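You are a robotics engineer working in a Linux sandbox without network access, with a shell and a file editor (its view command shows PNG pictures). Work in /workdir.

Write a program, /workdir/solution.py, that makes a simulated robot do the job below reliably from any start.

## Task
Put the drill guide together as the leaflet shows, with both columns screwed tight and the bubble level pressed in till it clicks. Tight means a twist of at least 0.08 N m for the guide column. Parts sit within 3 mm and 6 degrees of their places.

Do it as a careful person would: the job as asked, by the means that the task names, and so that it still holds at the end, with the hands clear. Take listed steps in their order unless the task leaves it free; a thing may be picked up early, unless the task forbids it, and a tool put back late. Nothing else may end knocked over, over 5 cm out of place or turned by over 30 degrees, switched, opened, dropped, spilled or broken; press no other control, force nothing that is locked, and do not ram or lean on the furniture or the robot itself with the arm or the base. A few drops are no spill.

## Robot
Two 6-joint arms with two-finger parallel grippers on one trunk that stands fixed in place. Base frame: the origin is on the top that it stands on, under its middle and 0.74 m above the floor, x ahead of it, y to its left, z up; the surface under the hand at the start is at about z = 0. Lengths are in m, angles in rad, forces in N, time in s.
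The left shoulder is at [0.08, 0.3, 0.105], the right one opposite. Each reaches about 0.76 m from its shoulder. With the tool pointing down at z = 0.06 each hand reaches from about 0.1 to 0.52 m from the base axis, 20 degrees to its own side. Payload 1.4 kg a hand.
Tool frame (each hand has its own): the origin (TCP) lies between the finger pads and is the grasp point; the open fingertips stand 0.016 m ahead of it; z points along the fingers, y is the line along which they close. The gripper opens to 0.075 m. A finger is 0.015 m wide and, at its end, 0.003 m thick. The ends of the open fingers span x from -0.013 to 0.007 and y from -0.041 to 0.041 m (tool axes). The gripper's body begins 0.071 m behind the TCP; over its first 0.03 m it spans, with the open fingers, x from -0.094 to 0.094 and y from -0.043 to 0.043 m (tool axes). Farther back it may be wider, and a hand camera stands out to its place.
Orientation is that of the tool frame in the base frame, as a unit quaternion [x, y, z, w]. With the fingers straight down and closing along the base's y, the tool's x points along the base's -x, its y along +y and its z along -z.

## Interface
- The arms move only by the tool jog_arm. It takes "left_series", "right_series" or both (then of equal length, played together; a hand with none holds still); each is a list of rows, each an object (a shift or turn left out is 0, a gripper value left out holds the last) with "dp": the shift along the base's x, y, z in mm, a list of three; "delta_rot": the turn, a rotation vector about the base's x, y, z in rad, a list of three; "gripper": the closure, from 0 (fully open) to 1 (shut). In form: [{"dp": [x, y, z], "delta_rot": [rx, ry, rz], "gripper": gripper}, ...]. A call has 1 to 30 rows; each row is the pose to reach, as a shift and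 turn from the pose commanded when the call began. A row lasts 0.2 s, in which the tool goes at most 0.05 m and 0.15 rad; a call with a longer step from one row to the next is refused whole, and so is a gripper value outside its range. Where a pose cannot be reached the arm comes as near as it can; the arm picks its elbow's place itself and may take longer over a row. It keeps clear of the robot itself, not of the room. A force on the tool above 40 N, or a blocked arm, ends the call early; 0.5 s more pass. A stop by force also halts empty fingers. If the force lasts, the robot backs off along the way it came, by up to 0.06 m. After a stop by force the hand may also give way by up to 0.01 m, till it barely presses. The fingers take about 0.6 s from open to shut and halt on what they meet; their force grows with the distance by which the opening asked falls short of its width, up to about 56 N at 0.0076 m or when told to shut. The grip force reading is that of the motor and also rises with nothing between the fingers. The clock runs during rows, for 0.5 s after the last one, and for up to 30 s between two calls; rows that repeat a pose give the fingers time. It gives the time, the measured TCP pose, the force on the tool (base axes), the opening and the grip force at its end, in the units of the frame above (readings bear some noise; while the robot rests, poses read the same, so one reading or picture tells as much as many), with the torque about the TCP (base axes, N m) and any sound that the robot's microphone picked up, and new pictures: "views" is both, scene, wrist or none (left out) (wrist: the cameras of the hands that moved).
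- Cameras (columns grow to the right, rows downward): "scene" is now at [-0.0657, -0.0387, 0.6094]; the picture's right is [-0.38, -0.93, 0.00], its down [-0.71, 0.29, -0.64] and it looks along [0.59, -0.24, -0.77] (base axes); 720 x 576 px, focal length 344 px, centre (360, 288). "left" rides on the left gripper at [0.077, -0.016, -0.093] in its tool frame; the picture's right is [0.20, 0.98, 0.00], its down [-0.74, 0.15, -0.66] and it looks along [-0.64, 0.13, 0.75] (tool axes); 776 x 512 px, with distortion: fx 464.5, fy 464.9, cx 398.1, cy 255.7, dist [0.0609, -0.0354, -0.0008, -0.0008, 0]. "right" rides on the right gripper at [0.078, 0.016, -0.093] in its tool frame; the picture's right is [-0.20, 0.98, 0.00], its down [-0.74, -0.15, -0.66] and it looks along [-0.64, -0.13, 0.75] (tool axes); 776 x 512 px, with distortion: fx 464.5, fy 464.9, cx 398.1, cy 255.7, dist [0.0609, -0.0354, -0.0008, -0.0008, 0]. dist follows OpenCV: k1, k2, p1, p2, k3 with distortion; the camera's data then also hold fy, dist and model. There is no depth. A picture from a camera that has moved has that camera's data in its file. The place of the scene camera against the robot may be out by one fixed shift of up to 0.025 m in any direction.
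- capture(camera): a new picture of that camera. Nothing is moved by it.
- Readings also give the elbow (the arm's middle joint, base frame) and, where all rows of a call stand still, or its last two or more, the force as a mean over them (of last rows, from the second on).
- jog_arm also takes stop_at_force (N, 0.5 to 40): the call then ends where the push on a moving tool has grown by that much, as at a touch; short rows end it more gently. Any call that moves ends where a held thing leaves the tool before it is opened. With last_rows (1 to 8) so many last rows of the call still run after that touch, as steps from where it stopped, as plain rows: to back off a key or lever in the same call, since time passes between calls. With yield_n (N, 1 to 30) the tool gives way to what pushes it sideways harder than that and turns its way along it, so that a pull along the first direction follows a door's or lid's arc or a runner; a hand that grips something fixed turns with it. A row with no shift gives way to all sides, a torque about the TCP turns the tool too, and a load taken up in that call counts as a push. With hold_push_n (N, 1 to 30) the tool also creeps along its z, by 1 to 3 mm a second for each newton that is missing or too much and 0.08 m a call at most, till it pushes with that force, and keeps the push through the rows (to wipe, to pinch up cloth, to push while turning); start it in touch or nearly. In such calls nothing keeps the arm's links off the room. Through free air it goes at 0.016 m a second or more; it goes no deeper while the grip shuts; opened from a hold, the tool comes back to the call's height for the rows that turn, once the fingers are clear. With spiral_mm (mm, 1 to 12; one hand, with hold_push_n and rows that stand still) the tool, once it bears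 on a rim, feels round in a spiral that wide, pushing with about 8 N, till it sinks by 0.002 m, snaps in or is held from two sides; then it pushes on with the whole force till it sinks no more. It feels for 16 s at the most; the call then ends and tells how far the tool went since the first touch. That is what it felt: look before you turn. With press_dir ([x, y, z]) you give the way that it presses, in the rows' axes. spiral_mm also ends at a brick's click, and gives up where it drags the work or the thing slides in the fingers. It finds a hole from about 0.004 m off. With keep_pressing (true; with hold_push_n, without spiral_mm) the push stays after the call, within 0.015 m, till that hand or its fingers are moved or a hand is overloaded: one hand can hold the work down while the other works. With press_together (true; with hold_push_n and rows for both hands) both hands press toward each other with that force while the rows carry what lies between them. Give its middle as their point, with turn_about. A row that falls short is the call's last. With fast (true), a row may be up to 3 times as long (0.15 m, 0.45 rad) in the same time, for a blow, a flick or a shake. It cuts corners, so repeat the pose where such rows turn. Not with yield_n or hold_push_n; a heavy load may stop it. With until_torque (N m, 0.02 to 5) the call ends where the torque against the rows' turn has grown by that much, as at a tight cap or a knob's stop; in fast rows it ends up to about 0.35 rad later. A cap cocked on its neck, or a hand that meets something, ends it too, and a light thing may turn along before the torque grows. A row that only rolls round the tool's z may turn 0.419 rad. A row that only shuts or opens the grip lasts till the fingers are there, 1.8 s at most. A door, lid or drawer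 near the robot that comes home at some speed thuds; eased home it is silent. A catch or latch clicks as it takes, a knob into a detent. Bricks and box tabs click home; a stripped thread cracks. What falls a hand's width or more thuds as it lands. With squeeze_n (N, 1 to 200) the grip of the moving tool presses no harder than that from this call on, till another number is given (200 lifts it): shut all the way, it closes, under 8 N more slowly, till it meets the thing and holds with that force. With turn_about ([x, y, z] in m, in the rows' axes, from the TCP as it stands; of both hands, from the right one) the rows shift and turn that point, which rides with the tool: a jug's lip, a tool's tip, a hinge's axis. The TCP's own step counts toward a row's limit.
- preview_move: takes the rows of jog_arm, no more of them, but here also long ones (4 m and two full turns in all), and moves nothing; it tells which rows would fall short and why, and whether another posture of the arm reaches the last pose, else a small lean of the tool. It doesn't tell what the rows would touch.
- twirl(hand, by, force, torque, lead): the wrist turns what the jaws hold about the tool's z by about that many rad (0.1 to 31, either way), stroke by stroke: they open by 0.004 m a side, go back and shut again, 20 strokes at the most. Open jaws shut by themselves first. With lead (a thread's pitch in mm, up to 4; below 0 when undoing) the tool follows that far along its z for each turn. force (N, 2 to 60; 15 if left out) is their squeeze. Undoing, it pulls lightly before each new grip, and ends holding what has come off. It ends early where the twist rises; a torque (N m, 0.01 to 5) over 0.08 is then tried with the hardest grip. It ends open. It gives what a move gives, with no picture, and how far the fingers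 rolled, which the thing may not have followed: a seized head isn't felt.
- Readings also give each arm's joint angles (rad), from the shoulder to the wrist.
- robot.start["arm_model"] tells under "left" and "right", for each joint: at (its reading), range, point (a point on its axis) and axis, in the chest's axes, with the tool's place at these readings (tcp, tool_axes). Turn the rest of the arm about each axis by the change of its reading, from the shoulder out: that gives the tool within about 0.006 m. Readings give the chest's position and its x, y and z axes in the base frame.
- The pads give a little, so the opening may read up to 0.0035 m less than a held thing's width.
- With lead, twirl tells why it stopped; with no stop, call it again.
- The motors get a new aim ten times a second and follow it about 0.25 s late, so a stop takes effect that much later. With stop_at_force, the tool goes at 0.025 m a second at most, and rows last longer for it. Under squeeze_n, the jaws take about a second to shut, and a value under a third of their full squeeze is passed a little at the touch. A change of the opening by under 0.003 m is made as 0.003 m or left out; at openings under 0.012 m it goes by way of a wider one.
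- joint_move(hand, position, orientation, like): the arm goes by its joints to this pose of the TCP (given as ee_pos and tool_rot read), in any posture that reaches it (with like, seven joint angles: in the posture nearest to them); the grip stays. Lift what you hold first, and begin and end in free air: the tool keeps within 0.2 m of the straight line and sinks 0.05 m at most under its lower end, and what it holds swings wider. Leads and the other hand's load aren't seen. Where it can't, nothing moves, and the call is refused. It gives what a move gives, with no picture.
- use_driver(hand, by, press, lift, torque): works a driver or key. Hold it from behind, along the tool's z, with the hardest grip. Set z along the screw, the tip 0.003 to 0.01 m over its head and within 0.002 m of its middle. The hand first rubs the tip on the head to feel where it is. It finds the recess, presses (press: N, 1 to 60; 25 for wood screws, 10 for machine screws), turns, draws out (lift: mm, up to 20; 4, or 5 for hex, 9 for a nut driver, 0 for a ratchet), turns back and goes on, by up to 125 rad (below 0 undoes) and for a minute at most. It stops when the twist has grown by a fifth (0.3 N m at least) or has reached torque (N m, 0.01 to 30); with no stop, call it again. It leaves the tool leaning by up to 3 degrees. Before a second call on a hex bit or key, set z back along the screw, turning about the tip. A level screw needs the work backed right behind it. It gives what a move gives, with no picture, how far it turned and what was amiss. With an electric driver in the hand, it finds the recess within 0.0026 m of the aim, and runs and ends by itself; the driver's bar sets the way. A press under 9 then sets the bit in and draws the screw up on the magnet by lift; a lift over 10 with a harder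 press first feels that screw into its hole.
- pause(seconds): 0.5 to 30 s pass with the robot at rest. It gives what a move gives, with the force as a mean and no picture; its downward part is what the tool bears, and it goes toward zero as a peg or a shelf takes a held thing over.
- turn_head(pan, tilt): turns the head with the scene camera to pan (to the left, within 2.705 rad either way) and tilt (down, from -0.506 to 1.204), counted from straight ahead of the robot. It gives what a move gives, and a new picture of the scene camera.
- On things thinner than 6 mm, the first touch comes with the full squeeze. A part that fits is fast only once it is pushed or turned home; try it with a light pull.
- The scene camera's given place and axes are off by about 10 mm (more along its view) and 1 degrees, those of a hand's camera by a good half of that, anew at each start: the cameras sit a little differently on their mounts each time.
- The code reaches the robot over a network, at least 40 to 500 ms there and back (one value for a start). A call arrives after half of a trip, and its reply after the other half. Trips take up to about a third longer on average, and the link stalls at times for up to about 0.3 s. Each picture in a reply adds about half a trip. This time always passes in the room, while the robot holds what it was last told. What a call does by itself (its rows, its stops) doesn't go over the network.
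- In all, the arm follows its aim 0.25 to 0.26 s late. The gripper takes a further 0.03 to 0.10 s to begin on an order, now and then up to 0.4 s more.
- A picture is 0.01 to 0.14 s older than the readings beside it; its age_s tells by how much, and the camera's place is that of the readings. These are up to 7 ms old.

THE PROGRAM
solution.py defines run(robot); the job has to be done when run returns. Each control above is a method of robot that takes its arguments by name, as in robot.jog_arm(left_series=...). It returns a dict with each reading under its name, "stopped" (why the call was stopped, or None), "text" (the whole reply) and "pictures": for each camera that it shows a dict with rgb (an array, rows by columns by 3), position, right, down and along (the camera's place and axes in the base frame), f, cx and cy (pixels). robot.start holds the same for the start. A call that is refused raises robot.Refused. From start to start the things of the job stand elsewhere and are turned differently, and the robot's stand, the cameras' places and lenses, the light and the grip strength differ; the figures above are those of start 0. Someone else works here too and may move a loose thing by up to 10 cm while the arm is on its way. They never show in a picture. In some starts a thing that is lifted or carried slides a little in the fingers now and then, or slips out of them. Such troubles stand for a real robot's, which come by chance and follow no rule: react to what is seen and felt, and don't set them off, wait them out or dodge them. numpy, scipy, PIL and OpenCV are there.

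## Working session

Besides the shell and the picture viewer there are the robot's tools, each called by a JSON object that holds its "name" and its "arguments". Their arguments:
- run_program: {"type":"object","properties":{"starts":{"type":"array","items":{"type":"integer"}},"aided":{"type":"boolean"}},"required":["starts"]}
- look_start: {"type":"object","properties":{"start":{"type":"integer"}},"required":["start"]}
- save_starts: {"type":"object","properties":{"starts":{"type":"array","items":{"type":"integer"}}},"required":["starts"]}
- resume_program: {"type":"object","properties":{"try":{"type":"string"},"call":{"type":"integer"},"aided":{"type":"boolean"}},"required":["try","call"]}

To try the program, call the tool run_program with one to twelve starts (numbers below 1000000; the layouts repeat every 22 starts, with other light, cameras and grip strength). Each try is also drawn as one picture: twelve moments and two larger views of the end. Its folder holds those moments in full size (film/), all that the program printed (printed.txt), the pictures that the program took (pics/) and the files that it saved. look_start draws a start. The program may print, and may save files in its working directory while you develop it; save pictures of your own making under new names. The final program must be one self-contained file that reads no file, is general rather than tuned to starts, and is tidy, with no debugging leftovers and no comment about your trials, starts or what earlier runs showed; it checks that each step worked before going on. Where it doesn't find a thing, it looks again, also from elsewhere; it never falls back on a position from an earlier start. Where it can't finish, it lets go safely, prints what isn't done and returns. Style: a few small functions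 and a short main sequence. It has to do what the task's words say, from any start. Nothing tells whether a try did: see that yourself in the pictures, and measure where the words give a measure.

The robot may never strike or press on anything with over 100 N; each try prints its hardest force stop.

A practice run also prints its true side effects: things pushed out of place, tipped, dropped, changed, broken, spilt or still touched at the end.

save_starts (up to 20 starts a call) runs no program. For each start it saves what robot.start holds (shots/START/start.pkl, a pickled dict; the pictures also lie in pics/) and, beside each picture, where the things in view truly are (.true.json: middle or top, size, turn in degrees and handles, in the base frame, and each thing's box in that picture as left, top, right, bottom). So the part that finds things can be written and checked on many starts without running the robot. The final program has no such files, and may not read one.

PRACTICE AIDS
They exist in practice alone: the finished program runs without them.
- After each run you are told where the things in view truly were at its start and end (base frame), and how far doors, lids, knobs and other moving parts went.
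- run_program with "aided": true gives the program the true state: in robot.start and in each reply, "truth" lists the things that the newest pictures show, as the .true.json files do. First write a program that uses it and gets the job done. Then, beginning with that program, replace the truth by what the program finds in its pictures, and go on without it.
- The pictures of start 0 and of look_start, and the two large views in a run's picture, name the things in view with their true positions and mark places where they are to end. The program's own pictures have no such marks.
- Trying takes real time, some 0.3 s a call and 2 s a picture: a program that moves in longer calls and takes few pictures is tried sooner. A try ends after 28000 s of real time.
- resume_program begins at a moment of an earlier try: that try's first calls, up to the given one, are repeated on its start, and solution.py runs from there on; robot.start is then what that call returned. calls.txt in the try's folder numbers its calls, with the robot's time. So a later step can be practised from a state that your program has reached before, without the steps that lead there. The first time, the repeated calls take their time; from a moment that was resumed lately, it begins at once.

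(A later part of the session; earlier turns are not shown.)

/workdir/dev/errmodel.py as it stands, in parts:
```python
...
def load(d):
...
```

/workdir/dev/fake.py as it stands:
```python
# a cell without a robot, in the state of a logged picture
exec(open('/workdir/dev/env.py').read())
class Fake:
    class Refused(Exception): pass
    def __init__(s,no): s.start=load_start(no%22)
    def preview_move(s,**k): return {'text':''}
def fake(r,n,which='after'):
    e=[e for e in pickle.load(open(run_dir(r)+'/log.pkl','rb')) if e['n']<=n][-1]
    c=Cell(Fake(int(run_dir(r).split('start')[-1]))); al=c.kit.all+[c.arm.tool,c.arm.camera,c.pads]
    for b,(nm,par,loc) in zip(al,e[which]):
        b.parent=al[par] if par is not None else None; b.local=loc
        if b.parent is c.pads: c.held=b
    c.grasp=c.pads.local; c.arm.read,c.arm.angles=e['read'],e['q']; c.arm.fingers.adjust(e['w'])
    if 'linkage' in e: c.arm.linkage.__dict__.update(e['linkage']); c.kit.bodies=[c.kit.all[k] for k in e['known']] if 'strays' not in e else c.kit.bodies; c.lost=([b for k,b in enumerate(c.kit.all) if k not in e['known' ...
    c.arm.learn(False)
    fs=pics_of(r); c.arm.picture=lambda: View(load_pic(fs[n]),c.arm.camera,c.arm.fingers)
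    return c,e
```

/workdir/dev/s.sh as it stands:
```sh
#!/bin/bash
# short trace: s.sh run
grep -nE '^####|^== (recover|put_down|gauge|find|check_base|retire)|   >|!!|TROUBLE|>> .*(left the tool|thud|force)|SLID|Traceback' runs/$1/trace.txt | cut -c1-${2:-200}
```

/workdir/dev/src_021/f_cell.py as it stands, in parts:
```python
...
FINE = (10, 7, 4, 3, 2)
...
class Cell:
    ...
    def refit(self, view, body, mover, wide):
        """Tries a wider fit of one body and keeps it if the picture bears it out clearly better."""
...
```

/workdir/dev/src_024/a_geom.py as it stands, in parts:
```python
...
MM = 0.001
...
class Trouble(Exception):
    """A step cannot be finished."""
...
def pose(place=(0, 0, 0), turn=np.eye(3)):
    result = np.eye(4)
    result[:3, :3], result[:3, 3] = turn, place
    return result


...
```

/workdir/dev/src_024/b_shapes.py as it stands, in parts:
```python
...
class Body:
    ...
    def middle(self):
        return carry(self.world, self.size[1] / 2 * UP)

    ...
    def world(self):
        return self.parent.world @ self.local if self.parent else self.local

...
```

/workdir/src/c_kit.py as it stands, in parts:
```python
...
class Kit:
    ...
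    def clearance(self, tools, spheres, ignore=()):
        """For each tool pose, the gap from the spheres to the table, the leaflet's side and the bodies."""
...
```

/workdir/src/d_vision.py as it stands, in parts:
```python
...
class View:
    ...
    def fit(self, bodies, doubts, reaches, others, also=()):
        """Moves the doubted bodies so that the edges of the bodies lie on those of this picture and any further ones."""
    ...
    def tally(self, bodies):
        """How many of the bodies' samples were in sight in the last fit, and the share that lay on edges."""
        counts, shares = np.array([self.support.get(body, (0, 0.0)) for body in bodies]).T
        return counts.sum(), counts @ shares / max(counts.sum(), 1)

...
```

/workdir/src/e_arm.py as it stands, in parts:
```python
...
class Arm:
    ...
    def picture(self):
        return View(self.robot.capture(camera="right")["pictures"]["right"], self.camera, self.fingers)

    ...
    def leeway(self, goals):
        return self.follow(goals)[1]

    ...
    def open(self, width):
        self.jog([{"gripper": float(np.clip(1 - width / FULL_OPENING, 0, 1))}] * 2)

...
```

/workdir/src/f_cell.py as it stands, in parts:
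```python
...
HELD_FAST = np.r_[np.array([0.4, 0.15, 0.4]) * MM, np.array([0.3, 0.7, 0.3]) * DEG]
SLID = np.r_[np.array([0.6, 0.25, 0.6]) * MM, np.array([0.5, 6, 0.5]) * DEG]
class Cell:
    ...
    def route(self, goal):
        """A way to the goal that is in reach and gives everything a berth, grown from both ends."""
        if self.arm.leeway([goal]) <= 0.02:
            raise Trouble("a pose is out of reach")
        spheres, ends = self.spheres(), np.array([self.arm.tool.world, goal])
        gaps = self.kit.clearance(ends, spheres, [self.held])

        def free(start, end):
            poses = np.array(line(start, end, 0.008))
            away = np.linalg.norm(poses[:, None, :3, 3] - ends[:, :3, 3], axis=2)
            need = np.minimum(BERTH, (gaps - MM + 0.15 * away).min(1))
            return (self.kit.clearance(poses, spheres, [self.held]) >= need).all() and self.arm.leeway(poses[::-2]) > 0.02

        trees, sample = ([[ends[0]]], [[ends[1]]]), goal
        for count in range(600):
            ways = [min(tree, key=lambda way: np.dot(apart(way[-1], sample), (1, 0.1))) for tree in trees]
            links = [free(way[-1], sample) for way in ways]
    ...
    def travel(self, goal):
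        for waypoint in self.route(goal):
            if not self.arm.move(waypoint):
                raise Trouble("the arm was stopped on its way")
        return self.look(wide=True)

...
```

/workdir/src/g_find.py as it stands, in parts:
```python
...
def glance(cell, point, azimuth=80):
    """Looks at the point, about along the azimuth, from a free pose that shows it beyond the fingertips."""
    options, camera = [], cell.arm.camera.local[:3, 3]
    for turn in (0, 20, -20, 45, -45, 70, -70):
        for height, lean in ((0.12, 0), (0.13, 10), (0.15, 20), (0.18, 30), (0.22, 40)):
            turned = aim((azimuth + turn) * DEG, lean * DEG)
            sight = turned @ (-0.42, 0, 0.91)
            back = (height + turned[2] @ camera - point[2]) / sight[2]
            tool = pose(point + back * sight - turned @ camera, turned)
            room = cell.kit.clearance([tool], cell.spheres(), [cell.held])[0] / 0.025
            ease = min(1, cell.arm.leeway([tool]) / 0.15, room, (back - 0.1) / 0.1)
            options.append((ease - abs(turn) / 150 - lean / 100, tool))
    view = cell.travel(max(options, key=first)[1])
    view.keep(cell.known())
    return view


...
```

{"name": "run_program", "arguments": {"starts": [25,26,27,28,29,30,31,32], "aided": true}}

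```text
start 25: the program ran to its end; ended at 1083 s after 667 calls; force stops 0; side effects: none; picture: runs/026_start25/film.png
truly, at the start (base frame, m): drill guide base middle [0.409, -0.118, 0.033], turned 0.0 degrees; guide bushing middle [0.195, -0.212, 0.026], turned 0.0 degrees; fence pin middle [0.247, -0.211, 0.033], turned 0.0 degrees; fence pin middle [0.293, -0.211, 0.033], turned 0.0 degrees; return spring middle [0.221, -0.147, 0.047], turned 0.0 degrees; return spring middle [0.286, -0.147, 0.047], turned 0.0 degrees; guide carriage middle [0.589, -0.159, 0.024], turned 0.0 degrees; drill spindle middle [0.609, -0.079, 0.079], turned 0.0 degrees; bubble level middle [0.55, -0.216, 0.02], turned 0.0 degrees; guide column middle [0.184, -0.085, 0.087], turned 0.0 degrees; guide column middle [0.259, -0.084, 0.087], turned 0.0 degrees; drill guide leaflet middle [0.425, 0.13, 0.133], turned 16.0 degrees; drill guide parts board middle [0.409, -0.148, 0.013], turned 0.0 degrees; bit stand middle [0.609, -0.079, 0.043], turned 0.0 degrees
truly, at the end (base frame, m): drill guide base middle [0.41, -0.118, 0.033], turned 0.0 degrees; guide bushing middle [0.41, -0.118, 0.041], turned -10.0 degrees; fence pin middle [0.385, -0.083, 0.049], turned 0.0 degrees; fence pin middle [0.434, -0.083, 0.049], turned 0.0 degrees; return spring middle [0.362, -0.118, 0.077], turned 8.0 degrees; return spring middle [0.458, -0.118, 0.077], turned -9.0 degrees; guide carriage middle [0.41, -0.118, 0.124], turned 1.0 degrees; drill spindle middle [0.41, -0.119, 0.109], turned 51.0 degrees; bubble level middle [0.41, -0.152, 0.044], turned 6.0 degrees; guide column middle [0.362, -0.119, 0.117], turned 2.0 degrees; guide column middle [0.458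, -0.118, 0.117], turned 1.0 degrees; drill guide leaflet middle [0.425, 0.13, 0.133], turned 16.0 degrees; drill guide parts board middle [0.41, -0.148, 0.013], turned 0.0 degrees; bit stand middle [0.609, -0.079, 0.043], turned 0.0 degrees
real 2547 cpu 146 pics 222

start 26: the program ran to its end; ended at 387 s after 213 calls; force stops 0; side effects: none; picture: runs/026_start26/film.png
truly, at the start (base frame, m): drill guide base middle [0.403, -0.122, 0.033], turned -1.0 degrees; guide bushing middle [0.185, -0.208, 0.026], turned -1.0 degrees; fence pin middle [0.237, -0.209, 0.033], turned -1.0 degrees; fence pin middle [0.283, -0.211, 0.033], turned -1.0 degrees; return spring middle [0.214, -0.145, 0.047], turned -1.0 degrees; return spring middle [0.279, -0.146, 0.047], turned -1.0 degrees; guide carriage middle [0.582, -0.168, 0.024], turned -1.0 degrees; drill spindle middle [0.603, -0.088, 0.079], turned -1.0 degrees; bubble level middle [0.54, -0.223, 0.02], turned -1.0 degrees; guide column middle [0.179, -0.081, 0.087], turned -1.0 degrees; guide column middle [0.254, -0.083, 0.087], turned -1.0 degrees; drill guide leaflet middle [0.442, 0.156, 0.133], turned 4.0 degrees; drill guide parts board middle [0.402, -0.152, 0.013], turned -1.0 degrees; bit stand middle [0.604, -0.089, 0.043], turned -1.0 degrees
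truly, at the end (base frame, m): drill guide base middle [0.403, -0.122, 0.033], turned -1.0 degrees; guide bushing middle [0.402, -0.122, 0.041], turned -12.0 degrees; fence pin middle [0.379, -0.085, 0.049], turned -10.0 degrees; fence pin middle [0.428, -0.087, 0.049], turned -12.0 degrees; return spring middle [0.214, -0.145, 0.047], turned -1.0 degrees; return spring middle [0.279, -0.147, 0.047], turned -1.0 degrees; guide carriage middle [0.573, -0.171, 0.024], turned -1.0 degrees; drill spindle middle [0.603, -0.088, 0.079], turned -1.0 degrees; bubble level middle [0.402, -0.156, 0.044], turned -5.0 degrees; guide column middle [0.179, -0.081, 0.087], turned -3.0 degrees; guide column middle [0.241, -0.104, 0.092], turned -7.0 degrees; drill guide leaflet middle [0.442, 0.156, 0.133], turned 4.0 degrees; drill guide parts board middle [0.402, -0.152, 0.013], turned -1.0 degrees; bit stand middle [0.604, -0.089, 0.043], turned -1.0 degrees
setting the carriage aside : a pose is out of reach
column : a pose is out of reach
real 840 cpu 108 pics 80

start 27: the program ran to its end; ended at 630 s after 398 calls; force stops 0; side effects: none; picture: runs/026_start27/film.png
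truly, at the start (base frame, m): drill guide base middle [0.404, -0.102, 0.033], turned 3.0 degrees; guide bushing middle [0.194, -0.204, 0.026], turned 3.0 degrees; fence pin middle [0.246, -0.202, 0.033], turned 3.0 degrees; fence pin middle [0.292, -0.199, 0.033], turned 3.0 degrees; return spring middle [0.218, -0.139, 0.047], turned 3.0 degrees; return spring middle [0.283, -0.136, 0.047], turned 3.0 degrees; guide carriage middle [0.586, -0.134, 0.024], turned 3.0 degrees; drill spindle middle [0.602, -0.053, 0.079], turned 3.0 degrees; bubble level middle [0.549, -0.192, 0.02], turned 3.0 degrees; guide column middle [0.178, -0.078, 0.087], turned 3.0 degrees; guide column middle [0.253, -0.074, 0.087], turned 3.0 degrees; drill guide leaflet middle [0.459, 0.148, 0.133], turned 5.0 degrees; drill guide parts board middle [0.406, -0.132, 0.013], turned 3.0 degrees; bit stand middle [0.602, -0.054, 0.043], turned 3.0 degrees
truly, at the end (base frame, m): drill guide base middle [0.406, -0.101, 0.033], turned 3.0 degrees; guide bushing middle [0.406, -0.101, 0.041], turned -8.0 degrees; fence pin middle [0.381, 0.039, 0.006], turned 95.0 degrees; fence pin middle [0.428, -0.064, 0.049], turned -7.0 degrees; return spring middle [0.219, -0.139, 0.047], turned 3.0 degrees; return spring middle [0.284, -0.135, 0.047], turned 3.0 degrees; guide carriage middle [0.495, -0.202, 0.024], turned 3.0 degrees; drill spindle middle [0.603, -0.053, 0.079], turned 3.0 degrees; bubble level middle [0.408, -0.135, 0.044], turned -8.0 degrees; guide column middle [0.318, 0.019, 0.008], turned 93.0 degrees; guide column middle [0.454, -0.099, 0.117], turned -3.0 degrees; drill guide leaflet middle [0.459, 0.149, 0.133], turned 5.0 degrees; drill guide parts board middle [0.407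, -0.131, 0.013], turned 3.0 degrees; bit stand middle [0.603, -0.053, 0.043], turned 3.0 degrees
fence pin : a pose is out of reach
column : a pose is out of reach
real 1492 cpu 168 pics 127

start 28: the program ran to its end; ended at 806 s after 487 calls; force stops 1, the hardest at 50 N; side effects: none; picture: runs/026_start28/film.png
truly, at the start (base frame, m): drill guide base middle [0.406, -0.114, 0.033], turned 0.0 degrees; guide bushing middle [0.191, -0.206, 0.026], turned 0.0 degrees; fence pin middle [0.243, -0.206, 0.033], turned 0.0 degrees; fence pin middle [0.289, -0.206, 0.033], turned 0.0 degrees; return spring middle [0.218, -0.142, 0.047], turned 0.0 degrees; return spring middle [0.283, -0.142, 0.047], turned 0.0 degrees; guide carriage middle [0.586, -0.156, 0.024], turned 0.0 degrees; drill spindle middle [0.606, -0.075, 0.079], turned 0.0 degrees; bubble level middle [0.546, -0.212, 0.02], turned 0.0 degrees; guide column middle [0.181, -0.079, 0.087], turned 0.0 degrees; guide column middle [0.256, -0.079, 0.087], turned 0.0 degrees; drill guide parts board middle [0.406, -0.144, 0.013], turned 0.0 degrees; drill guide leaflet middle [0.475, 0.163, 0.133], turned -5.0 degrees; bit stand middle [0.606, -0.076, 0.043], turned 0.0 degrees
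truly, at the end (base frame, m): drill guide base middle [0.406, -0.114, 0.033], turned 0.0 degrees; guide bushing middle [0.406, -0.114, 0.041], turned -10.0 degrees; fence pin middle [0.382, -0.078, 0.049], turned -10.0 degrees; fence pin middle [0.431, -0.079, 0.049], turned -10.0 degrees; return spring middle [0.218, -0.142, 0.047], turned 0.0 degrees; return spring middle [0.284, -0.143, 0.047], turned 1.0 degrees; guide carriage middle [0.563, -0.179, 0.024], turned -3.0 degrees; drill spindle middle [0.606, -0.076, 0.079], turned 0.0 degrees; bubble level middle [0.406, -0.148, 0.044], turned 10.0 degrees; guide column middle [0.358, -0.114, 0.117], turned -5.0 degrees; guide column middle [0.454, -0.114, 0.117], turned -9.0 degrees; drill guide parts board middle [0.406, -0.144, 0.013], turned 0.0 degrees; drill guide leaflet middle [0.475, 0.163, 0.133], turned -5.0 degrees; bit stand middle [0.606, -0.076, 0.043], turned 0.0 degrees
setting the carriage aside : a pose is out of reach
spring : the arm was stopped on its way
real 1863 cpu 79 pics 140

start 29: the program ran to its end; ended at 1305 s after 954 calls; force stops 0; side effects: none; picture: runs/026_start29/film.png
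truly, at the start (base frame, m): drill guide base middle [0.406, -0.095, 0.033], turned 2.0 degrees; guide bushing middle [0.194, -0.192, 0.026], turned 2.0 degrees; fence pin middle [0.246, -0.191, 0.033], turned 2.0 degrees; fence pin middle [0.292, -0.19, 0.033], turned 2.0 degrees; return spring middle [0.219, -0.128, 0.047], turned 2.0 degrees; return spring middle [0.284, -0.126, 0.047], turned 2.0 degrees; guide carriage middle [0.587, -0.132, 0.024], turned 2.0 degrees; drill spindle middle [0.605, -0.051, 0.079], turned 2.0 degrees; bubble level middle [0.549, -0.189, 0.02], turned 2.0 degrees; guide column middle [0.181, -0.066, 0.087], turned 2.0 degrees; guide column middle [0.255, -0.064, 0.087], turned 2.0 degrees; drill guide leaflet middle [0.446, 0.172, 0.133], turned 6.0 degrees; drill guide parts board middle [0.407, -0.125, 0.013], turned 2.0 degrees; bit stand middle [0.605, -0.051, 0.043], turned 2.0 degrees
truly, at the end (base frame, m): drill guide base middle [0.407, -0.094, 0.033], turned 1.0 degrees; guide bushing middle [0.407, -0.095, 0.041], turned -8.0 degrees; fence pin middle [0.382, -0.059, 0.049], turned -5.0 degrees; fence pin middle [0.43, -0.058, 0.049], turned 1.0 degrees; return spring middle [0.359, -0.095, 0.077], turned 4.0 degrees; return spring middle [0.454, -0.093, 0.077], turned -7.0 degrees; guide carriage middle [0.487, -0.198, 0.024], turned 2.0 degrees; drill spindle middle [0.606, -0.051, 0.079], turned 1.0 degrees; bubble level middle [0.408, -0.128, 0.044], turned 12.0 degrees; guide column middle [0.359, -0.096, 0.117], turned 3.0 degrees; guide column middle [0.455, -0.093, 0.117], turned -14.0 degrees; drill guide leaflet middle [0.446, 0.172, 0.133], turned 6.0 degrees; drill guide parts board middle [0.408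, -0.124, 0.013], turned 1.0 degrees; bit stand middle [0.606, -0.051, 0.043], turned 1.0 degrees
carriage : a pose is out of reach
real 3179 cpu 245 pics 361

start 30: the program ran to its end; ended at 520 s after 358 calls; force stops 0; side effects: none; picture: runs/026_start30/film.png
truly, at the start (base frame, m): drill guide base middle [0.404, -0.096, 0.033], turned -4.0 degrees; guide bushing middle [0.183, -0.172, 0.026], turned -4.0 degrees; fence pin middle [0.235, -0.176, 0.033], turned -4.0 degrees; fence pin middle [0.281, -0.179, 0.033], turned -4.0 degrees; return spring middle [0.215, -0.11, 0.047], turned -4.0 degrees; return spring middle [0.28, -0.115, 0.047], turned -4.0 degrees; guide carriage middle [0.581, -0.151, 0.024], turned -4.0 degrees; drill spindle middle [0.607, -0.072, 0.079], turned -4.0 degrees; bubble level middle [0.537, -0.204, 0.02], turned -4.0 degrees; guide column middle [0.183, -0.045, 0.087], turned -4.0 degrees; guide column middle [0.257, -0.05, 0.087], turned -4.0 degrees; drill guide leaflet middle [0.508, 0.154, 0.133], turned 10.0 degrees; drill guide parts board middle [0.402, -0.126, 0.013], turned -4.0 degrees; bit stand middle [0.607, -0.073, 0.043], turned -4.0 degrees
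truly, at the end (base frame, m): drill guide base middle [0.405, -0.096, 0.033], turned -4.0 degrees; guide bushing middle [0.405, -0.096, 0.041], turned -75.0 degrees; fence pin middle [0.383, -0.058, 0.049], turned -14.0 degrees; fence pin middle [0.432, -0.062, 0.049], turned -15.0 degrees; return spring middle [0.215, -0.11, 0.047], turned -27.0 degrees; return spring middle [0.28, -0.115, 0.047], turned -4.0 degrees; guide carriage middle [0.482, -0.206, 0.024], turned -4.0 degrees; drill spindle middle [0.607, -0.072, 0.079], turned -4.0 degrees; bubble level middle [0.402, -0.13, 0.044], turned -14.0 degrees; guide column middle [0.242, -0.103, 0.02], turned -135.0 degrees; guide column middle [0.452, -0.1, 0.117], turned -10.0 degrees; drill guide leaflet middle [0.508, 0.154, 0.133], turned 10.0 degrees; drill guide parts board middle [0.402, -0.126, 0.013], turned -4.0 degrees; bit stand middle [0.607, -0.073, 0.043], turned -4.0 degrees
column : a pose is out of reach
real 1186 cpu 92 pics 117

start 31: the program ran to its end; ended at 241 s after 200 calls; force stops 0; side effects: none; picture: runs/026_start31/film.png
truly, at the start (base frame, m): drill guide base middle [0.405, -0.109, 0.033], turned -1.0 degrees; guide bushing middle [0.188, -0.196, 0.026], turned -1.0 degrees; fence pin middle [0.24, -0.197, 0.033], turned -1.0 degrees; fence pin middle [0.286, -0.198, 0.033], turned -1.0 degrees; return spring middle [0.216, -0.133, 0.047], turned -1.0 degrees; return spring middle [0.281, -0.134, 0.047], turned -1.0 degrees; guide carriage middle [0.584, -0.155, 0.024], turned -1.0 degrees; drill spindle middle [0.605, -0.074, 0.079], turned -1.0 degrees; bubble level middle [0.543, -0.21, 0.02], turned -1.0 degrees; guide column middle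 [0.181, -0.069, 0.087], turned -1.0 degrees; guide column middle [0.256, -0.071, 0.087], turned -1.0 degrees; drill guide leaflet middle [0.491, 0.137, 0.133], turned 4.0 degrees; drill guide parts board middle [0.404, -0.139, 0.013], turned -1.0 degrees; bit stand middle [0.606, -0.075, 0.043], turned -1.0 degrees
truly, at the end (base frame, m): drill guide base middle [0.405, -0.109, 0.033], turned -1.0 degrees; guide bushing middle [0.406, -0.109, 0.041], turned -71.0 degrees; fence pin middle [0.382, -0.072, 0.049], turned -12.0 degrees; fence pin middle [0.43, -0.073, 0.049], turned -10.0 degrees; return spring middle [0.216, -0.133, 0.047], turned -1.0 degrees; return spring middle [0.281, -0.134, 0.047], turned -1.0 degrees; guide carriage middle [0.579, -0.159, 0.024], turned -7.0 degrees; drill spindle middle [0.606, -0.074, 0.079], turned -1.0 degrees; bubble level middle [0.405, -0.143, 0.044], turned -1.0 degrees; guide column middle [0.181, -0.069, 0.087], turned -1.0 degrees; guide column middle [0.374, -0.087, 0.05], turned -89.0 degrees; drill guide leaflet middle [0.491, 0.137, 0.133], turned 4.0 degrees; drill guide parts board middle [0.404, -0.139, 0.013], turned -1.0 degrees; bit stand middle [0.606, -0.075, 0.043], turned -1.0 degrees
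setting the carriage aside : a pose is out of reach
column : a pose is out of reach
real 458 cpu 46 pics 76

start 32: the program ran to its end; ended at 551 s after 349 calls; force stops 0; side effects: none; picture: runs/026_start32/film.png
truly, at the start (base frame, m): drill guide base middle [0.416, -0.114, 0.033], turned -3.0 degrees; guide bushing middle [0.197, -0.195, 0.026], turned -3.0 degrees; fence pin middle [0.249, -0.198, 0.033], turned -3.0 degrees; fence pin middle [0.295, -0.2, 0.033], turned -3.0 degrees; return spring middle [0.227, -0.133, 0.047], turned -3.0 degrees; return spring middle [0.292, -0.136, 0.047], turned -3.0 degrees; guide carriage middle [0.594, -0.164, 0.024], turned -3.0 degrees; drill spindle middle [0.617, -0.085, 0.079], turned -3.0 degrees; bubble level middle [0.551, -0.218, 0.02], turned -3.0 degrees; guide column middle [0.193, -0.068, 0.087], turned -3.0 degrees; guide column middle [0.268, -0.072, 0.087], turned -3.0 degrees; drill guide parts board middle [0.415, -0.144, 0.013], turned -3.0 degrees; drill guide leaflet middle [0.484, 0.119, 0.133], turned 1.0 degrees; bit stand middle [0.618, -0.085, 0.043], turned -3.0 degrees
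truly, at the end (base frame, m): drill guide base middle [0.416, -0.114, 0.033], turned -3.0 degrees; guide bushing middle [0.416, -0.114, 0.041], turned -14.0 degrees; fence pin middle [0.394, -0.076, 0.049], turned -12.0 degrees; fence pin middle [0.442, -0.079, 0.049], turned -13.0 degrees; return spring middle [0.228, -0.132, 0.047], turned -2.0 degrees; return spring middle [0.292, -0.136, 0.047], turned -3.0 degrees; guide carriage middle [0.588, -0.164, 0.024], turned -3.0 degrees; drill spindle middle [0.618, -0.085, 0.079], turned -3.0 degrees; bubble level middle [0.415, -0.148, 0.044], turned -3.0 degrees; guide column middle [0.213, -0.153, 0.025], turned 11.0 degrees; guide column middle [0.464, -0.116, 0.117], turned -10.0 degrees; drill guide parts board middle [0.415, -0.144, 0.013], turned -3.0 degrees; drill guide leaflet middle [0.484, 0.119, 0.133], turned 1.0 degrees; bit stand middle [0.618, -0.085, 0.043], turned -3.0 degrees
setting the carriage aside : a pose is out of reach
column : a pose is out of reach
real 1267 cpu 115 pics 110
```

```bash
cd /workdir; for s in 26 27 28 29 30 31 32; do echo "--- $s"; dev/s.sh 026_start$s 150 | grep -v "step\|best_grasp at" | tail -14; done; grep -n -B14 -m1 "TROUBLE" runs/026_start31/trace.txt | cut -c1-200
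```

```text
--- 26
219:     held [ -0.2 -32.6  46.3] t 3 SLID le level [ 401. -155.   66.] y-1.0 t1
277:   > DROP mid[ 548. -209.   55.] t0 dir1 w 0.0
278:== recover carriage [  85 -105]
282:== find carriage
283:   !! find a pose is out of reach
284:TROUBLE a pose is out of reach
285:== retire
314:   > DROP mid[256. -79. 168.] t1 dir-124 w 0.0
315:== recover column [48  0]
319:== find column
330:   > polish 0.26 mid[288.  14.  37.] t78 dir-159
338:   !! find a pose is out of reach
339:TROUBLE a pose is out of reach
340:== retire
--- 27
288:   > best_grasp none
290:   > best_pinch at 17 az 1 lean 25 tool tilt 26 cpu 1.0
304:== put_down carriage
305:   > rest 1.0 mid[ 491. -202.   24.] t0 dir0
547:   > DROP mid[194. -66. 152.] t3 dir-18 w 15.4
548:== recover column [-48   0]
562:  [383] t569 n5 dp[ 10.3  -2.9 -25.6] dr[ 0.8 -1.9  0. ]  -> [ 376.7 -104.2  150.8] F[1.2 0.6 1. ] M[ 0.02 -0.05 -0.06] w0.0 gf5.6 >> stopped in r
563:   !! insert the column is not in the hand
564:== recover column [-48   0]
568:== find column
580:   > polish 0.44 mid[474.  13.  37.] t95 dir177
581:   !! find a pose is out of reach
582:TROUBLE a pose is out of reach
583:== retire
--- 28
265:   > DROP mid[ 531. -230.   61.] t2 dir-14 w 0.0
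266:== recover carriage [  85 -105]
270:== find carriage
271:   !! find a pose is out of reach
272:TROUBLE a pose is out of reach
273:== retire
645:   > DROP mid[ 284. -139.  154.] t1 dir-69 w 0.0
646:== recover spring [48  0]
650:== find spring
652:  [483] t800 n8 dp[ 21.9  27.3 -67.3] dr[-44.7   8.5   9.8]  -> [ 286.6 -179.8  142.7] F[-2.9 -1.4  4.8] M[ 0.38 -0.5  -0.02] w60.0 gf0.0 >> stopp
653:   !! find the arm was stopped on its way
654:TROUBLE the arm was stopped on its way
655:== retire
--- 29
1137:== put_down spring
1138:   > rest 1.0 mid[ 368. -217.   47.] t0 dir-138
1274:  [878] t1183 n5 dp[36.7 -5.6 27.7] dr[ 0.3 -0.  -3.8]  -> [ 255.4 -137.5  192.7] F[ 0.5 -0.3  0.4] M[-0.01  0.02 -0.02] w0.0 gf6.1 >> heard: thu
1276:   > DROP mid[ 255. -130.  172.] t1 dir76 w 0.0
1277:== recover spring [-48   0]
1281:== find spring
1292:   > polish 0.95 mid[ 219. -123.   47.] t0 dir-168
1293:   > found mid[ 219. -123.   47.] t0 dir-168 TRUE n spring [ 219. -127.   47.] y4.0 t0 | n spring [454. -93.  77.] y-7.0 t0 cpu 21
1386:   > DROP mid[ 489. -199.  129.] t0 dir0 w 0.0
1387:== recover carriage [0 0]
1391:== find carriage
1392:   !! find a pose is out of reach
1393:TROUBLE a pose is out of reach
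1394:== retire
--- 30
496:   > DROP mid[230. -42. 153.] t0 dir-141 w 0.0
497:== recover column [-48   0]
501:== find column
508:   !! find a pose is out of reach
509:TROUBLE a pose is out of reach
510:== retire
--- 31
271:== recover carriage [  85 -105]
275:== find carriage
276:   !! find a pose is out of reach
277:TROUBLE a pose is out of reach
278:== retire
307:   > DROP mid[256. -64. 165.] t1 dir-119 w 15.1
308:== recover column [48  0]
318:  [194] t232 n10 dp[200.1 -40.4 -10. ] dr[ -0.4   0.3 -20.2]  -> [ 448.6 -115.5  169.4] F[5.1 2.4 2.8] M[-0.04  0.   -0.02] w0.0 gf39.1 >> stopped
319:   !! carry_over the arm was stopped on its way
320:== recover column [48  0]
324:== find column
325:   !! find a pose is out of reach
326:TROUBLE a pose is out of reach
327:== retire
--- 32
272:   > DROP mid[ 600. -165.   86.] t0 dir5 w 0.0
273:== recover carriage [  85 -105]
277:== find carriage
284:   !! find a pose is out of reach
285:TROUBLE a pose is out of reach
286:== retire
483:   > DROP mid[215. -80. 152.] t0 dir-99 w 0.0
484:== recover column [-48   0]
488:== find column
495:   !! find a pose is out of reach
496:TROUBLE a pose is out of reach
497:== retire
263-  [165] t190 n2 dp[ 0.  0. 10.] dr[ 0. -0.  0.]  -> [ 541.2 -156.3   56.2] F[-1.3  0.  -4.5] M[-0.01  0.08  0.02] w37.8 gf51.5
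264-  pic67 lift tcp[ 534.5 -162.3   56.3] off[-6.7 -6.   0.1] fix[-0.5 -1.3 -1.1] boar37/0.95 base16/1.00 stan89/0.90 spin58/0.50 carr130/0.88
265-     held [173.2 -43.4  21.5] t 2  carriage [ 577. -156.   45.] y-1.0 t2
266-      yaw 1.0 0.0
267-   route [array([ 545., -155.,  120.]), array([ 444., -217.,   74.]), array([ 441., -217.,   52.])] cpu 0.2
268-  [167] t193 n4 dp[ 2.1  1.6 12.5] dr[ 0.6  0.4 -5.7]  -> [ 548.1 -154.5   73.5] F[3.2 1.6 0.2] M[0.   0.01 0.  ] w0.0 gf28.8
269-  [168] t195 n3 dp[0 0 0] dr[0. 0. 0.] g1.00  -> [ 548.1 -154.5   73.5] F[3.4 1.  0.9] M[-0.05  0.02 -0.04] w0.0 gf28.2
270-   > DROP mid[ 579. -167.   64.] t1 dir-9 w 0.0
271-== recover carriage [  85 -105]
272-  [169] t196 n2 dp[0 0 0] dr[0. 0. 0.] g0.27  -> [ 547.8 -154.2   73.7] F[1.2 0.9 0.9] M[0.04 0.02 0.02] w54.7 gf0.1
273-  [170] t198 n5 dp[-37.9   5.   12.5] dr[-0.   0.1 -0. ]  -> [ 509.7 -149.8   86.3] F[3.4 1.  0. ] M[-0.01  0.04  0.04] w54.7 gf0.0
274-  [171] t199 n2 dp[0 0 0] dr[0. 0. 0.] g0.20  -> [ 509.2 -149.9   86.2] F[2.5 0.6 0.9] M[-0.02  0.02  0.04] w59.8 gf0.1
275-== find carriage
276-   !! find a pose is out of reach
277:TROUBLE a pose is out of reach
```

```bash
cd /workdir; sed -n 636,660p runs/026_start28/trace.txt | cut -c1-420; sed -n 545,564p runs/026_start27/trace.txt | cut -c1-260;  sed -n 300,319p runs/026_start31/trace.txt | cut -c1-260
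```

```text
  [475] t784 n4 dp[ 0.2  0.1 25. ] dr[ 0. -0.  0.]  -> [ 279.  -147.8   94.2] F[ 0.8 -0.7 -1.7] M[-0.02  0.01  0.02] w22.6 gf16.5
== lift spring
  [476] t786 n7 dp[ 0.4  0.1 60. ] dr[ 0. -0.  0.]  -> [ 279.2 -146.5  155.5] F[-0.3 -0.5 -0.7] M[ 0.01 -0.03  0.02] w22.6 gf16.0
  pic139 lift tcp[ 277.9 -140.3  155. ] off[-1.3  6.2 -0.5] fix[0.3 1.4 0.2] base51/1.00 bush72/1.00 pin54/0.89 leve22/1.00 colu127/0.96 colu124/1.00 spri71/0.94
     held [-124.8  -26.1   85.6] t 0  n spring [ 218. -142.   47.] y0.0 t0 | n spring [ 282. -140.  132.] y-1.0 t0
      yaw 0.92 -20.0
   route [array([ 297., -156.,  247.]), array([ 376., -116.,  289.]), array([ 451., -125.,  267.])] cpu 0.5
  [478] t791 n4 dp[ 5.1 -3.4 22.8] dr[ 0.3  1.1 -5. ]  -> [ 284.4 -149.6  176.6] F[ 0.3  0.3 -0.8] M[-0.03 -0.01  0.02] w0.0 gf3.8
  [479] t793 n3 dp[0 0 0] dr[0. 0. 0.] g1.00  -> [ 284.4 -149.6  176.6] F[0.8 0.6 1.2] M[0.01 0.   0.01] w0.0 gf3.6
   > DROP mid[ 284. -139.  154.] t1 dir-69 w 0.0
== recover spring [48  0]
  [480] t794 n2 dp[0 0 0] dr[0. 0. 0.] g0.47  -> [ 284.4 -149.5  176.6] F[ 0.7  0.  -0.3] M[ 0.02 -0.02 -0.02] w40.0 gf0.0
  [481] t796 n5 dp[ -9.7 -37.2   6.7] dr[ 0.4 -0.3 -0.3]  -> [ 275.6 -187.7  183.9] F[ 0.5 -0.1 -0.7] M[-0.02  0.02  0.01] w40.0 gf0.0
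  [482] t797 n2 dp[0 0 0] dr[0. 0. 0.] g0.20  -> [ 275.  -187.4  185. ] F[0.6 0.  0.4] M[-0.03  0.03  0.02] w60.0 gf0.1
== find spring
   route [array([ 296., -154.,  120.])] cpu 0.1
  [483] t800 n8 dp[ 21.9  27.3 -67.3] dr[-44.7   8.5   9.8]  -> [ 286.6 -179.8  142.7] F[-2.9 -1.4  4.8] M[ 0.38 -0.5  -0.02] w60.0 gf0.0 >> stopped in row 8 (right hand): the force on the tool passed its limit at 50 N (the readings are from after the stop); the commanded pose is now the measured one
   !! find the arm was stopped on its way
TROUBLE the arm was stopped on its way
== retire
  [484] t802 n2 dp[0 0 0] dr[0. 0. 0.] g0.33  -> [ 287.  -176.4  142.6] F[1.8 1.3 0.5] M[-0.02  0.03 -0.01] w51.0 gf0.1
   route [array([ 285., -180.,  166.]), array([ 330., -260.,  150.])] cpu 0.1
  [485] t804 n3 dp[ 0.8 -9.7 20.9] dr[ 6.7 -1.   7.1]  -> [ 287.4 -186.   163.2] F[1.3 0.9 1.1] M[ 0.01 -0.02 -0.01] w51.0 gf0.1
  [486] t806 n7 dp[ 52.2 -73.9 -14.1] dr[ 17.9  -4.3 -34.4]  -> [ 339.9 -260.1  149.2] F[3.1 0.3 1.5] M[-0.01  0.04 -0.03] w51.0 gf0.1
  pic140 retire tcp[ 330.1 -258.6  150.6] off[-9.8  1.5  1.4] fix[-0.2  1.6  0.5] boar174/0.62 base229/0.91 bush53/1.00 pin54/0.78 leve68/0.90 colu178/0.96 colu61/0.98 stan62/1.00 spin55/0.87
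  [376] t560 n4 dp[23.2 -3.8 -0.7] dr[-0.2 -0.2 -1.2]  -> [185.7 -74.5 169.1] F[-3.5  3.1  2. ] M[0.02 0.17 0.03] w15.4 gf35.3
  [377] t561 n3 dp[0 0 0] dr[0. 0. 0.] g1.00  -> [185.7 -74.6 169.1] F[-2.1  2.5  1.6] M[0.03 0.2  0.02] w15.4 gf35.4
   > DROP mid[194. -66. 152.] t3 dir-18 w 15.4
== recover column [-48   0]
  pic121 recover tcp[190.2 -68.4 163.8] off[ 4.5  6.2 -5.3] fix[-2.8  3.3  0.4] boar54/0.93 base65/0.83 colu70/0.93
     held [-221.2   35.2   65.7] t 4  e column [183. -79.  87.] y2.0 t4 | e column [453. -99. 117.] y-3.0 t0
== carry_over column [-48   0]
== lift column
  [379] t563 n2 dp[-0.  0. 10.] dr[ 0.  0. -0.]  -> [186.3 -75.4 177.5] F[-2.2 -2.6 -5.1] M[0.05 0.24 0.02] w15.4 gf35.9
  pic122 lift tcp[191.2 -69.7 171.7] off[ 4.9  5.7 -5.8] fix[ 0.4 -0.4 -0.6] boar47/0.98 base75/0.84 colu73/0.86
     held [-220.3   34.2   73.5] t 4  e column [184. -80.  95.] y2.0 t4 | e column [453. -99. 117.] y-3.0 t0
      yaw 0.98 -7.0
   route [array([ 357., -101.,  168.])] cpu 0.1
  [381] t566 n8 dp[170.2 -27.7  -3.6] dr[-2.6 -4.1 -6.4]  -> [ 346.6 -102.4  172.7] F[-5.1 -0.1 -1.7] M[0.08 0.33 0.01] w16.2 gf37.7
  pic123 lift tcp[346.4 -98.1 169. ] off[-0.2  4.3 -3.7] fix[-0.8  2.1  1.5] boar34/0.97 base87/0.93 bush62/0.97 pin54/0.91 colu178/0.90 stan83/1.00 spin72/0.39 colu71/0.17
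     held [-61.1   2.   70.6] t 2  e column [332. -99.  88.] y-2.0 t13 | e column [453. -99. 117.] y-3.0 t0
== insert column [-48   0]
  [383] t569 n5 dp[ 10.3  -2.9 -25.6] dr[ 0.8 -1.9  0. ]  -> [ 376.7 -104.2  150.8] F[1.2 0.6 1. ] M[ 0.02 -0.05 -0.06] w0.0 gf5.6 >> stopped in row 5 (right hand): the held thing left the tool; the commanded pose is now the measured one
   !! insert the column is not in the hand
== recover column [-48   0]
  [186] t220 n4 dp[-0. -0. 25.] dr[ 0. -0. -0.]  -> [249.2 -75.2 122.5] F[ 0.2 -0.1 -2.6] M[0.02 0.01 0.01] w15.5 gf30.3
== lift column
  [187] t222 n5 dp[-0. -0. 40.] dr[ 0. -0. -0.]  -> [250.2 -74.4 163. ] F[-1.6 -1.4 -4. ] M[0.03 0.03 0.04] w15.5 gf30.5
  pic73 lift tcp[253.9 -68.6 160.1] off[ 3.7  5.8 -2.9] fix[-0.5 -0.1  0. ] boar42/1.00 base87/0.97 bush28/1.00 pin54/0.96 pin55/0.93 colu83/0.99 colu79/0.91
     held [-151.8   34.9   61.9] t 0  e column [181. -69.  87.] y-1.0 t0 | e column [254. -71. 149.] y-1.0 t0
  [189] t225 n5 dp[ 0.  0. 15.] dr[ 0. -0. -0.]  -> [250.8 -74.2 179.4] F[ 0.2 -0.1 -0.4] M[0.04 0.02 0.01] w15.1 gf34.1
  [190] t226 n3 dp[0 0 0] dr[0. 0. 0.] g1.00  -> [250.8 -74.2 179.4] F[-0.4 -0.2  0.3] M[0.01 0.01 0.  ] w15.1 gf33.5
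   > DROP mid[256. -64. 165.] t1 dir-119 w 15.1
== recover column [48  0]
  pic74 recover tcp[253.9 -67.5 176.7] off[ 3.1  6.7 -2.7] fix[-0.6  0.9  0.2] boar43/0.91 base57/0.98 bush34/1.00 pin54/0.93 pin55/0.95 colu63/0.98 colu80/0.79
     held [-151.7   36.4   78.6] t 0  e column [181. -69.  87.] y-1.0 t0 | e column [253. -71. 101.] y0.0 t0
== carry_over column [48  0]
== lift column
  [192] t228 n2 dp[ 0.  0. -0.] dr[ 0. -0. -0.]  -> [250.8 -74.2 179.4] F[0.4 0.  0.1] M[ 0.03 -0.01  0.01] w15.1 gf33.8
  pic75 lift tcp[254.  -67.6 176.7] off[ 3.2  6.6 -2.7] fix[ 0. -0.  0.] boar43/0.91 base57/0.98 bush34/1.00 pin54/0.94 pin55/0.91 colu63/0.98 colu80/0.79
     held [-151.7   36.4   78.6] t 0  e column [181. -69.  87.] y-1.0 t0 | e column [253. -71. 101.] y0.0 t0
      yaw 0.88 -20.0
   route [array([ 450., -116.,  168.])] cpu 0.1
  [194] t232 n10 dp[200.1 -40.4 -10. ] dr[ -0.4   0.3 -20.2]  -> [ 448.6 -115.5  169.4] F[5.1 2.4 2.8] M[-0.04  0.   -0.02] w0.0 gf39.1 >> stopped in row 10 (right hand): the held thing left the tool; the commanded pose is now the measured one
   !! carry_over the arm was stopped on its way
```

```bash
cd /workdir; python - <<'E'
def sub(f,a,b):
    s=open(f).read(); assert s.count(a)==1,(f,a,s.count(a)); open(f,'w').write(s.replace(a,b))
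G='src/g_find.py'
sub(G,'''            back = (height + turned[2] @ camera - point[2]) / sight[2]
            tool = pose(point + back * sight - turned @ camera, turned)
            room = cell.kit.clearance([tool], cell.spheres(), [cell.held])[0] / 0.025
            ease = min(1, cell.arm.leeway([tool]) / 0.15, room, (back - 0.1) / 0.1)
            options.append((ease - abs(turn) / 150 - lean / 100, tool))
    view = cell.travel(max(options, key=first)[1])
''','''            distance = (point[2] - height - turned[2] @ camera) / sight[2]
            tool = pose(point - distance * sight - turned @ camera, turned)
            ease = min(1, cell.arm.leeway([tool]) / 0.15, cell.kit.clearance([tool], cell.spheres(), [cell.held])[0] / 0.025)
            if ease > 0.3:
                options.append((ease - abs(turn) / 150 - lean / 100 - 10 * max(0, 0.2 - distance), tool))
    if not options:
        raise Trouble("there is no place to look from")
    view = cell.travel(max(options, key=first)[1])
''')
sub('src/f_cell.py','''        if self.arm.leeway([goal]) <= 0.02:
            raise Trouble("a pose is out of reach")
        spheres, ends = self.spheres(), np.array([self.arm.tool.world, goal])
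        gaps = self.kit.clearance(ends, spheres, [self.held])
''','''        spheres, ends = self.spheres(), np.array([self.arm.tool.world, goal])
        gaps = self.kit.clearance(ends, spheres, [self.held])
        if self.arm.leeway([goal]) <= 0.02 or gaps[1] < -3 * MM:
            raise Trouble("a pose is out of reach or leaves the hand no room")
''')
E
cat > /tmp/b1.py <<'E'
exec(open('/workdir/dev/fake.py').read())
# wide looks at a held column: merit against drop
for d in sorted(glob.glob('/workdir/runs/02[456]*')):
    r=os.path.basename(d); L=pickle.load(open(d+'/log.pkl','rb')); out=[]
    for e in L:
        held=[x for x in e['after'] if x[0]=='column' and x[1]==len(e['after'])-1]
        if not held or e['tag'] not in('lift','recover'): continue
        c,e=fake(r,e['n']); p=c.held; v=c.arm.picture()
        T=e['truth'] or []; T=T.get('things',[]) if isinstance(T,dict) else T
        tt=[t for t in T if ' column' in t['name']]
        if not tt: continue
        t=min(tt,key=lambda t:np.linalg.norm((p.middle-t['centre'])[:2])); z0=p.middle[2]
        v.fit([p],{c.pads:HELD_FAST},FINE,c.kit.bodies); s0=v.tally([p])
        drops=np.outer(np.arange(-6*MM,0.072,3*MM),-c.arm.tool.world[2,:3])
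        ch=v.refit([p],c.pads,SLID,drops,c.kit.bodies,20,0.75)
        e0,e1=(z0-t['centre'][2])/MM,(p.middle[2]-t['centre'][2])/MM
        out.append(f"{e0:.0f}" + (f"({e['n']}:{s0[0]:.0f}/{s0[1]:.2f})>{e1:.0f}({v.tally([p])[0]:.0f}/{v.tally([p])[1]:.2f})" if ch or abs(e0)>3 else ''))
    print(r,*out)
E
python /tmp/b1.py
```

```text
024_start1 0 2 -0 3(238:77/0.95)>3(77/0.95)
024_start11 0 1 1 1
024_start13 -0 1 1 1
024_start15 -0 2 0 1
024_start16 0 2 -0 1
024_start2 0 1 18(210:71/0.96)>17(71/0.96) 13(211:73/0.90)>13(73/0.90)
024_start20 0 2 0 1
024_start7 -0 -0 0 1
025_start1
025_start2 -0 4(75:71/0.96)>4(71/0.96) 1 1
025_start20 3 4(91:88/0.74)>5(88/0.74) 1 1 -0 1
025_start22 -0 2 0 0
025_start23 1 2 1 1
025_start24 1 2 -0 1
025_start25
025_start3 0 2 1 0
025_start4 1 2 1 1
025_start5
026_start25 0 2 1 1
026_start26 -0
026_start27 -0 2 1 66(121:70/0.93)>66(70/0.93) 65(122:73/0.86)>65(73/0.86) 70(123:71/0.17)>70(71/0.17)
026_start28 -0 1 1 1
026_start29 -0 1 0 1
026_start30 -0 1 0
026_start31 0 65(74:80/0.79)>1(102/0.88) 65(75:80/0.79)>1(103/0.88)
026_start32 0 4(75:63/1.00)>4(63/1.00) -1
```

```bash
cd /workdir; python - <<'E'
import cv2,numpy as np
ims=[cv2.imread(f'runs/{r}/v{n:03d}.jpg') for r,n in (('024_start2',210),('024_start2',211),('026_start27',121),('026_start31',73),('026_start31',74),('025_start2',75))]
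ims=[i[:,200:620] for i in ims]
cv2.imwrite('/tmp/m.png',np.vstack([np.hstack(ims[:3]),np.hstack(ims[3:])]))
E
grep -h "best_grasp at 72" runs/02[456]*/trace.txt | cut -c1-50 | sort | uniq -c
```

```text
      4    > best_grasp at 72.5 az 70 lean 22 tool tilt 22
      3    > best_grasp at 72.5 az 71 lean 22 tool tilt 22
      1    > best_grasp at 72.5 az 71 lean 26 tool tilt 26
      4    > best_grasp at 72.5 az 72 lean 22 tool tilt 22
      2    > best_grasp at 72.5 az 73 lean 22 tool tilt 22
      2    > best_grasp at 72.5 az 74 lean 22 tool tilt 22
      2    > best_grasp at 72.5 az 75 lean 22 tool tilt 22
      6    > best_grasp at 72.5 az 76 lean 22 tool tilt 22
      1    > best_grasp at 72.5 az 76 lean 26 tool tilt 26
      9    > best_grasp at 72.5 az 77 lean 22 tool tilt 22
      7    > best_grasp at 72.5 az 79 lean 22 tool tilt 22
      1    > best_grasp at 72.5 az 79 lean 26 tool tilt 26
      3    > best_grasp at 72.5 az 80 lean 22 tool tilt 22
```

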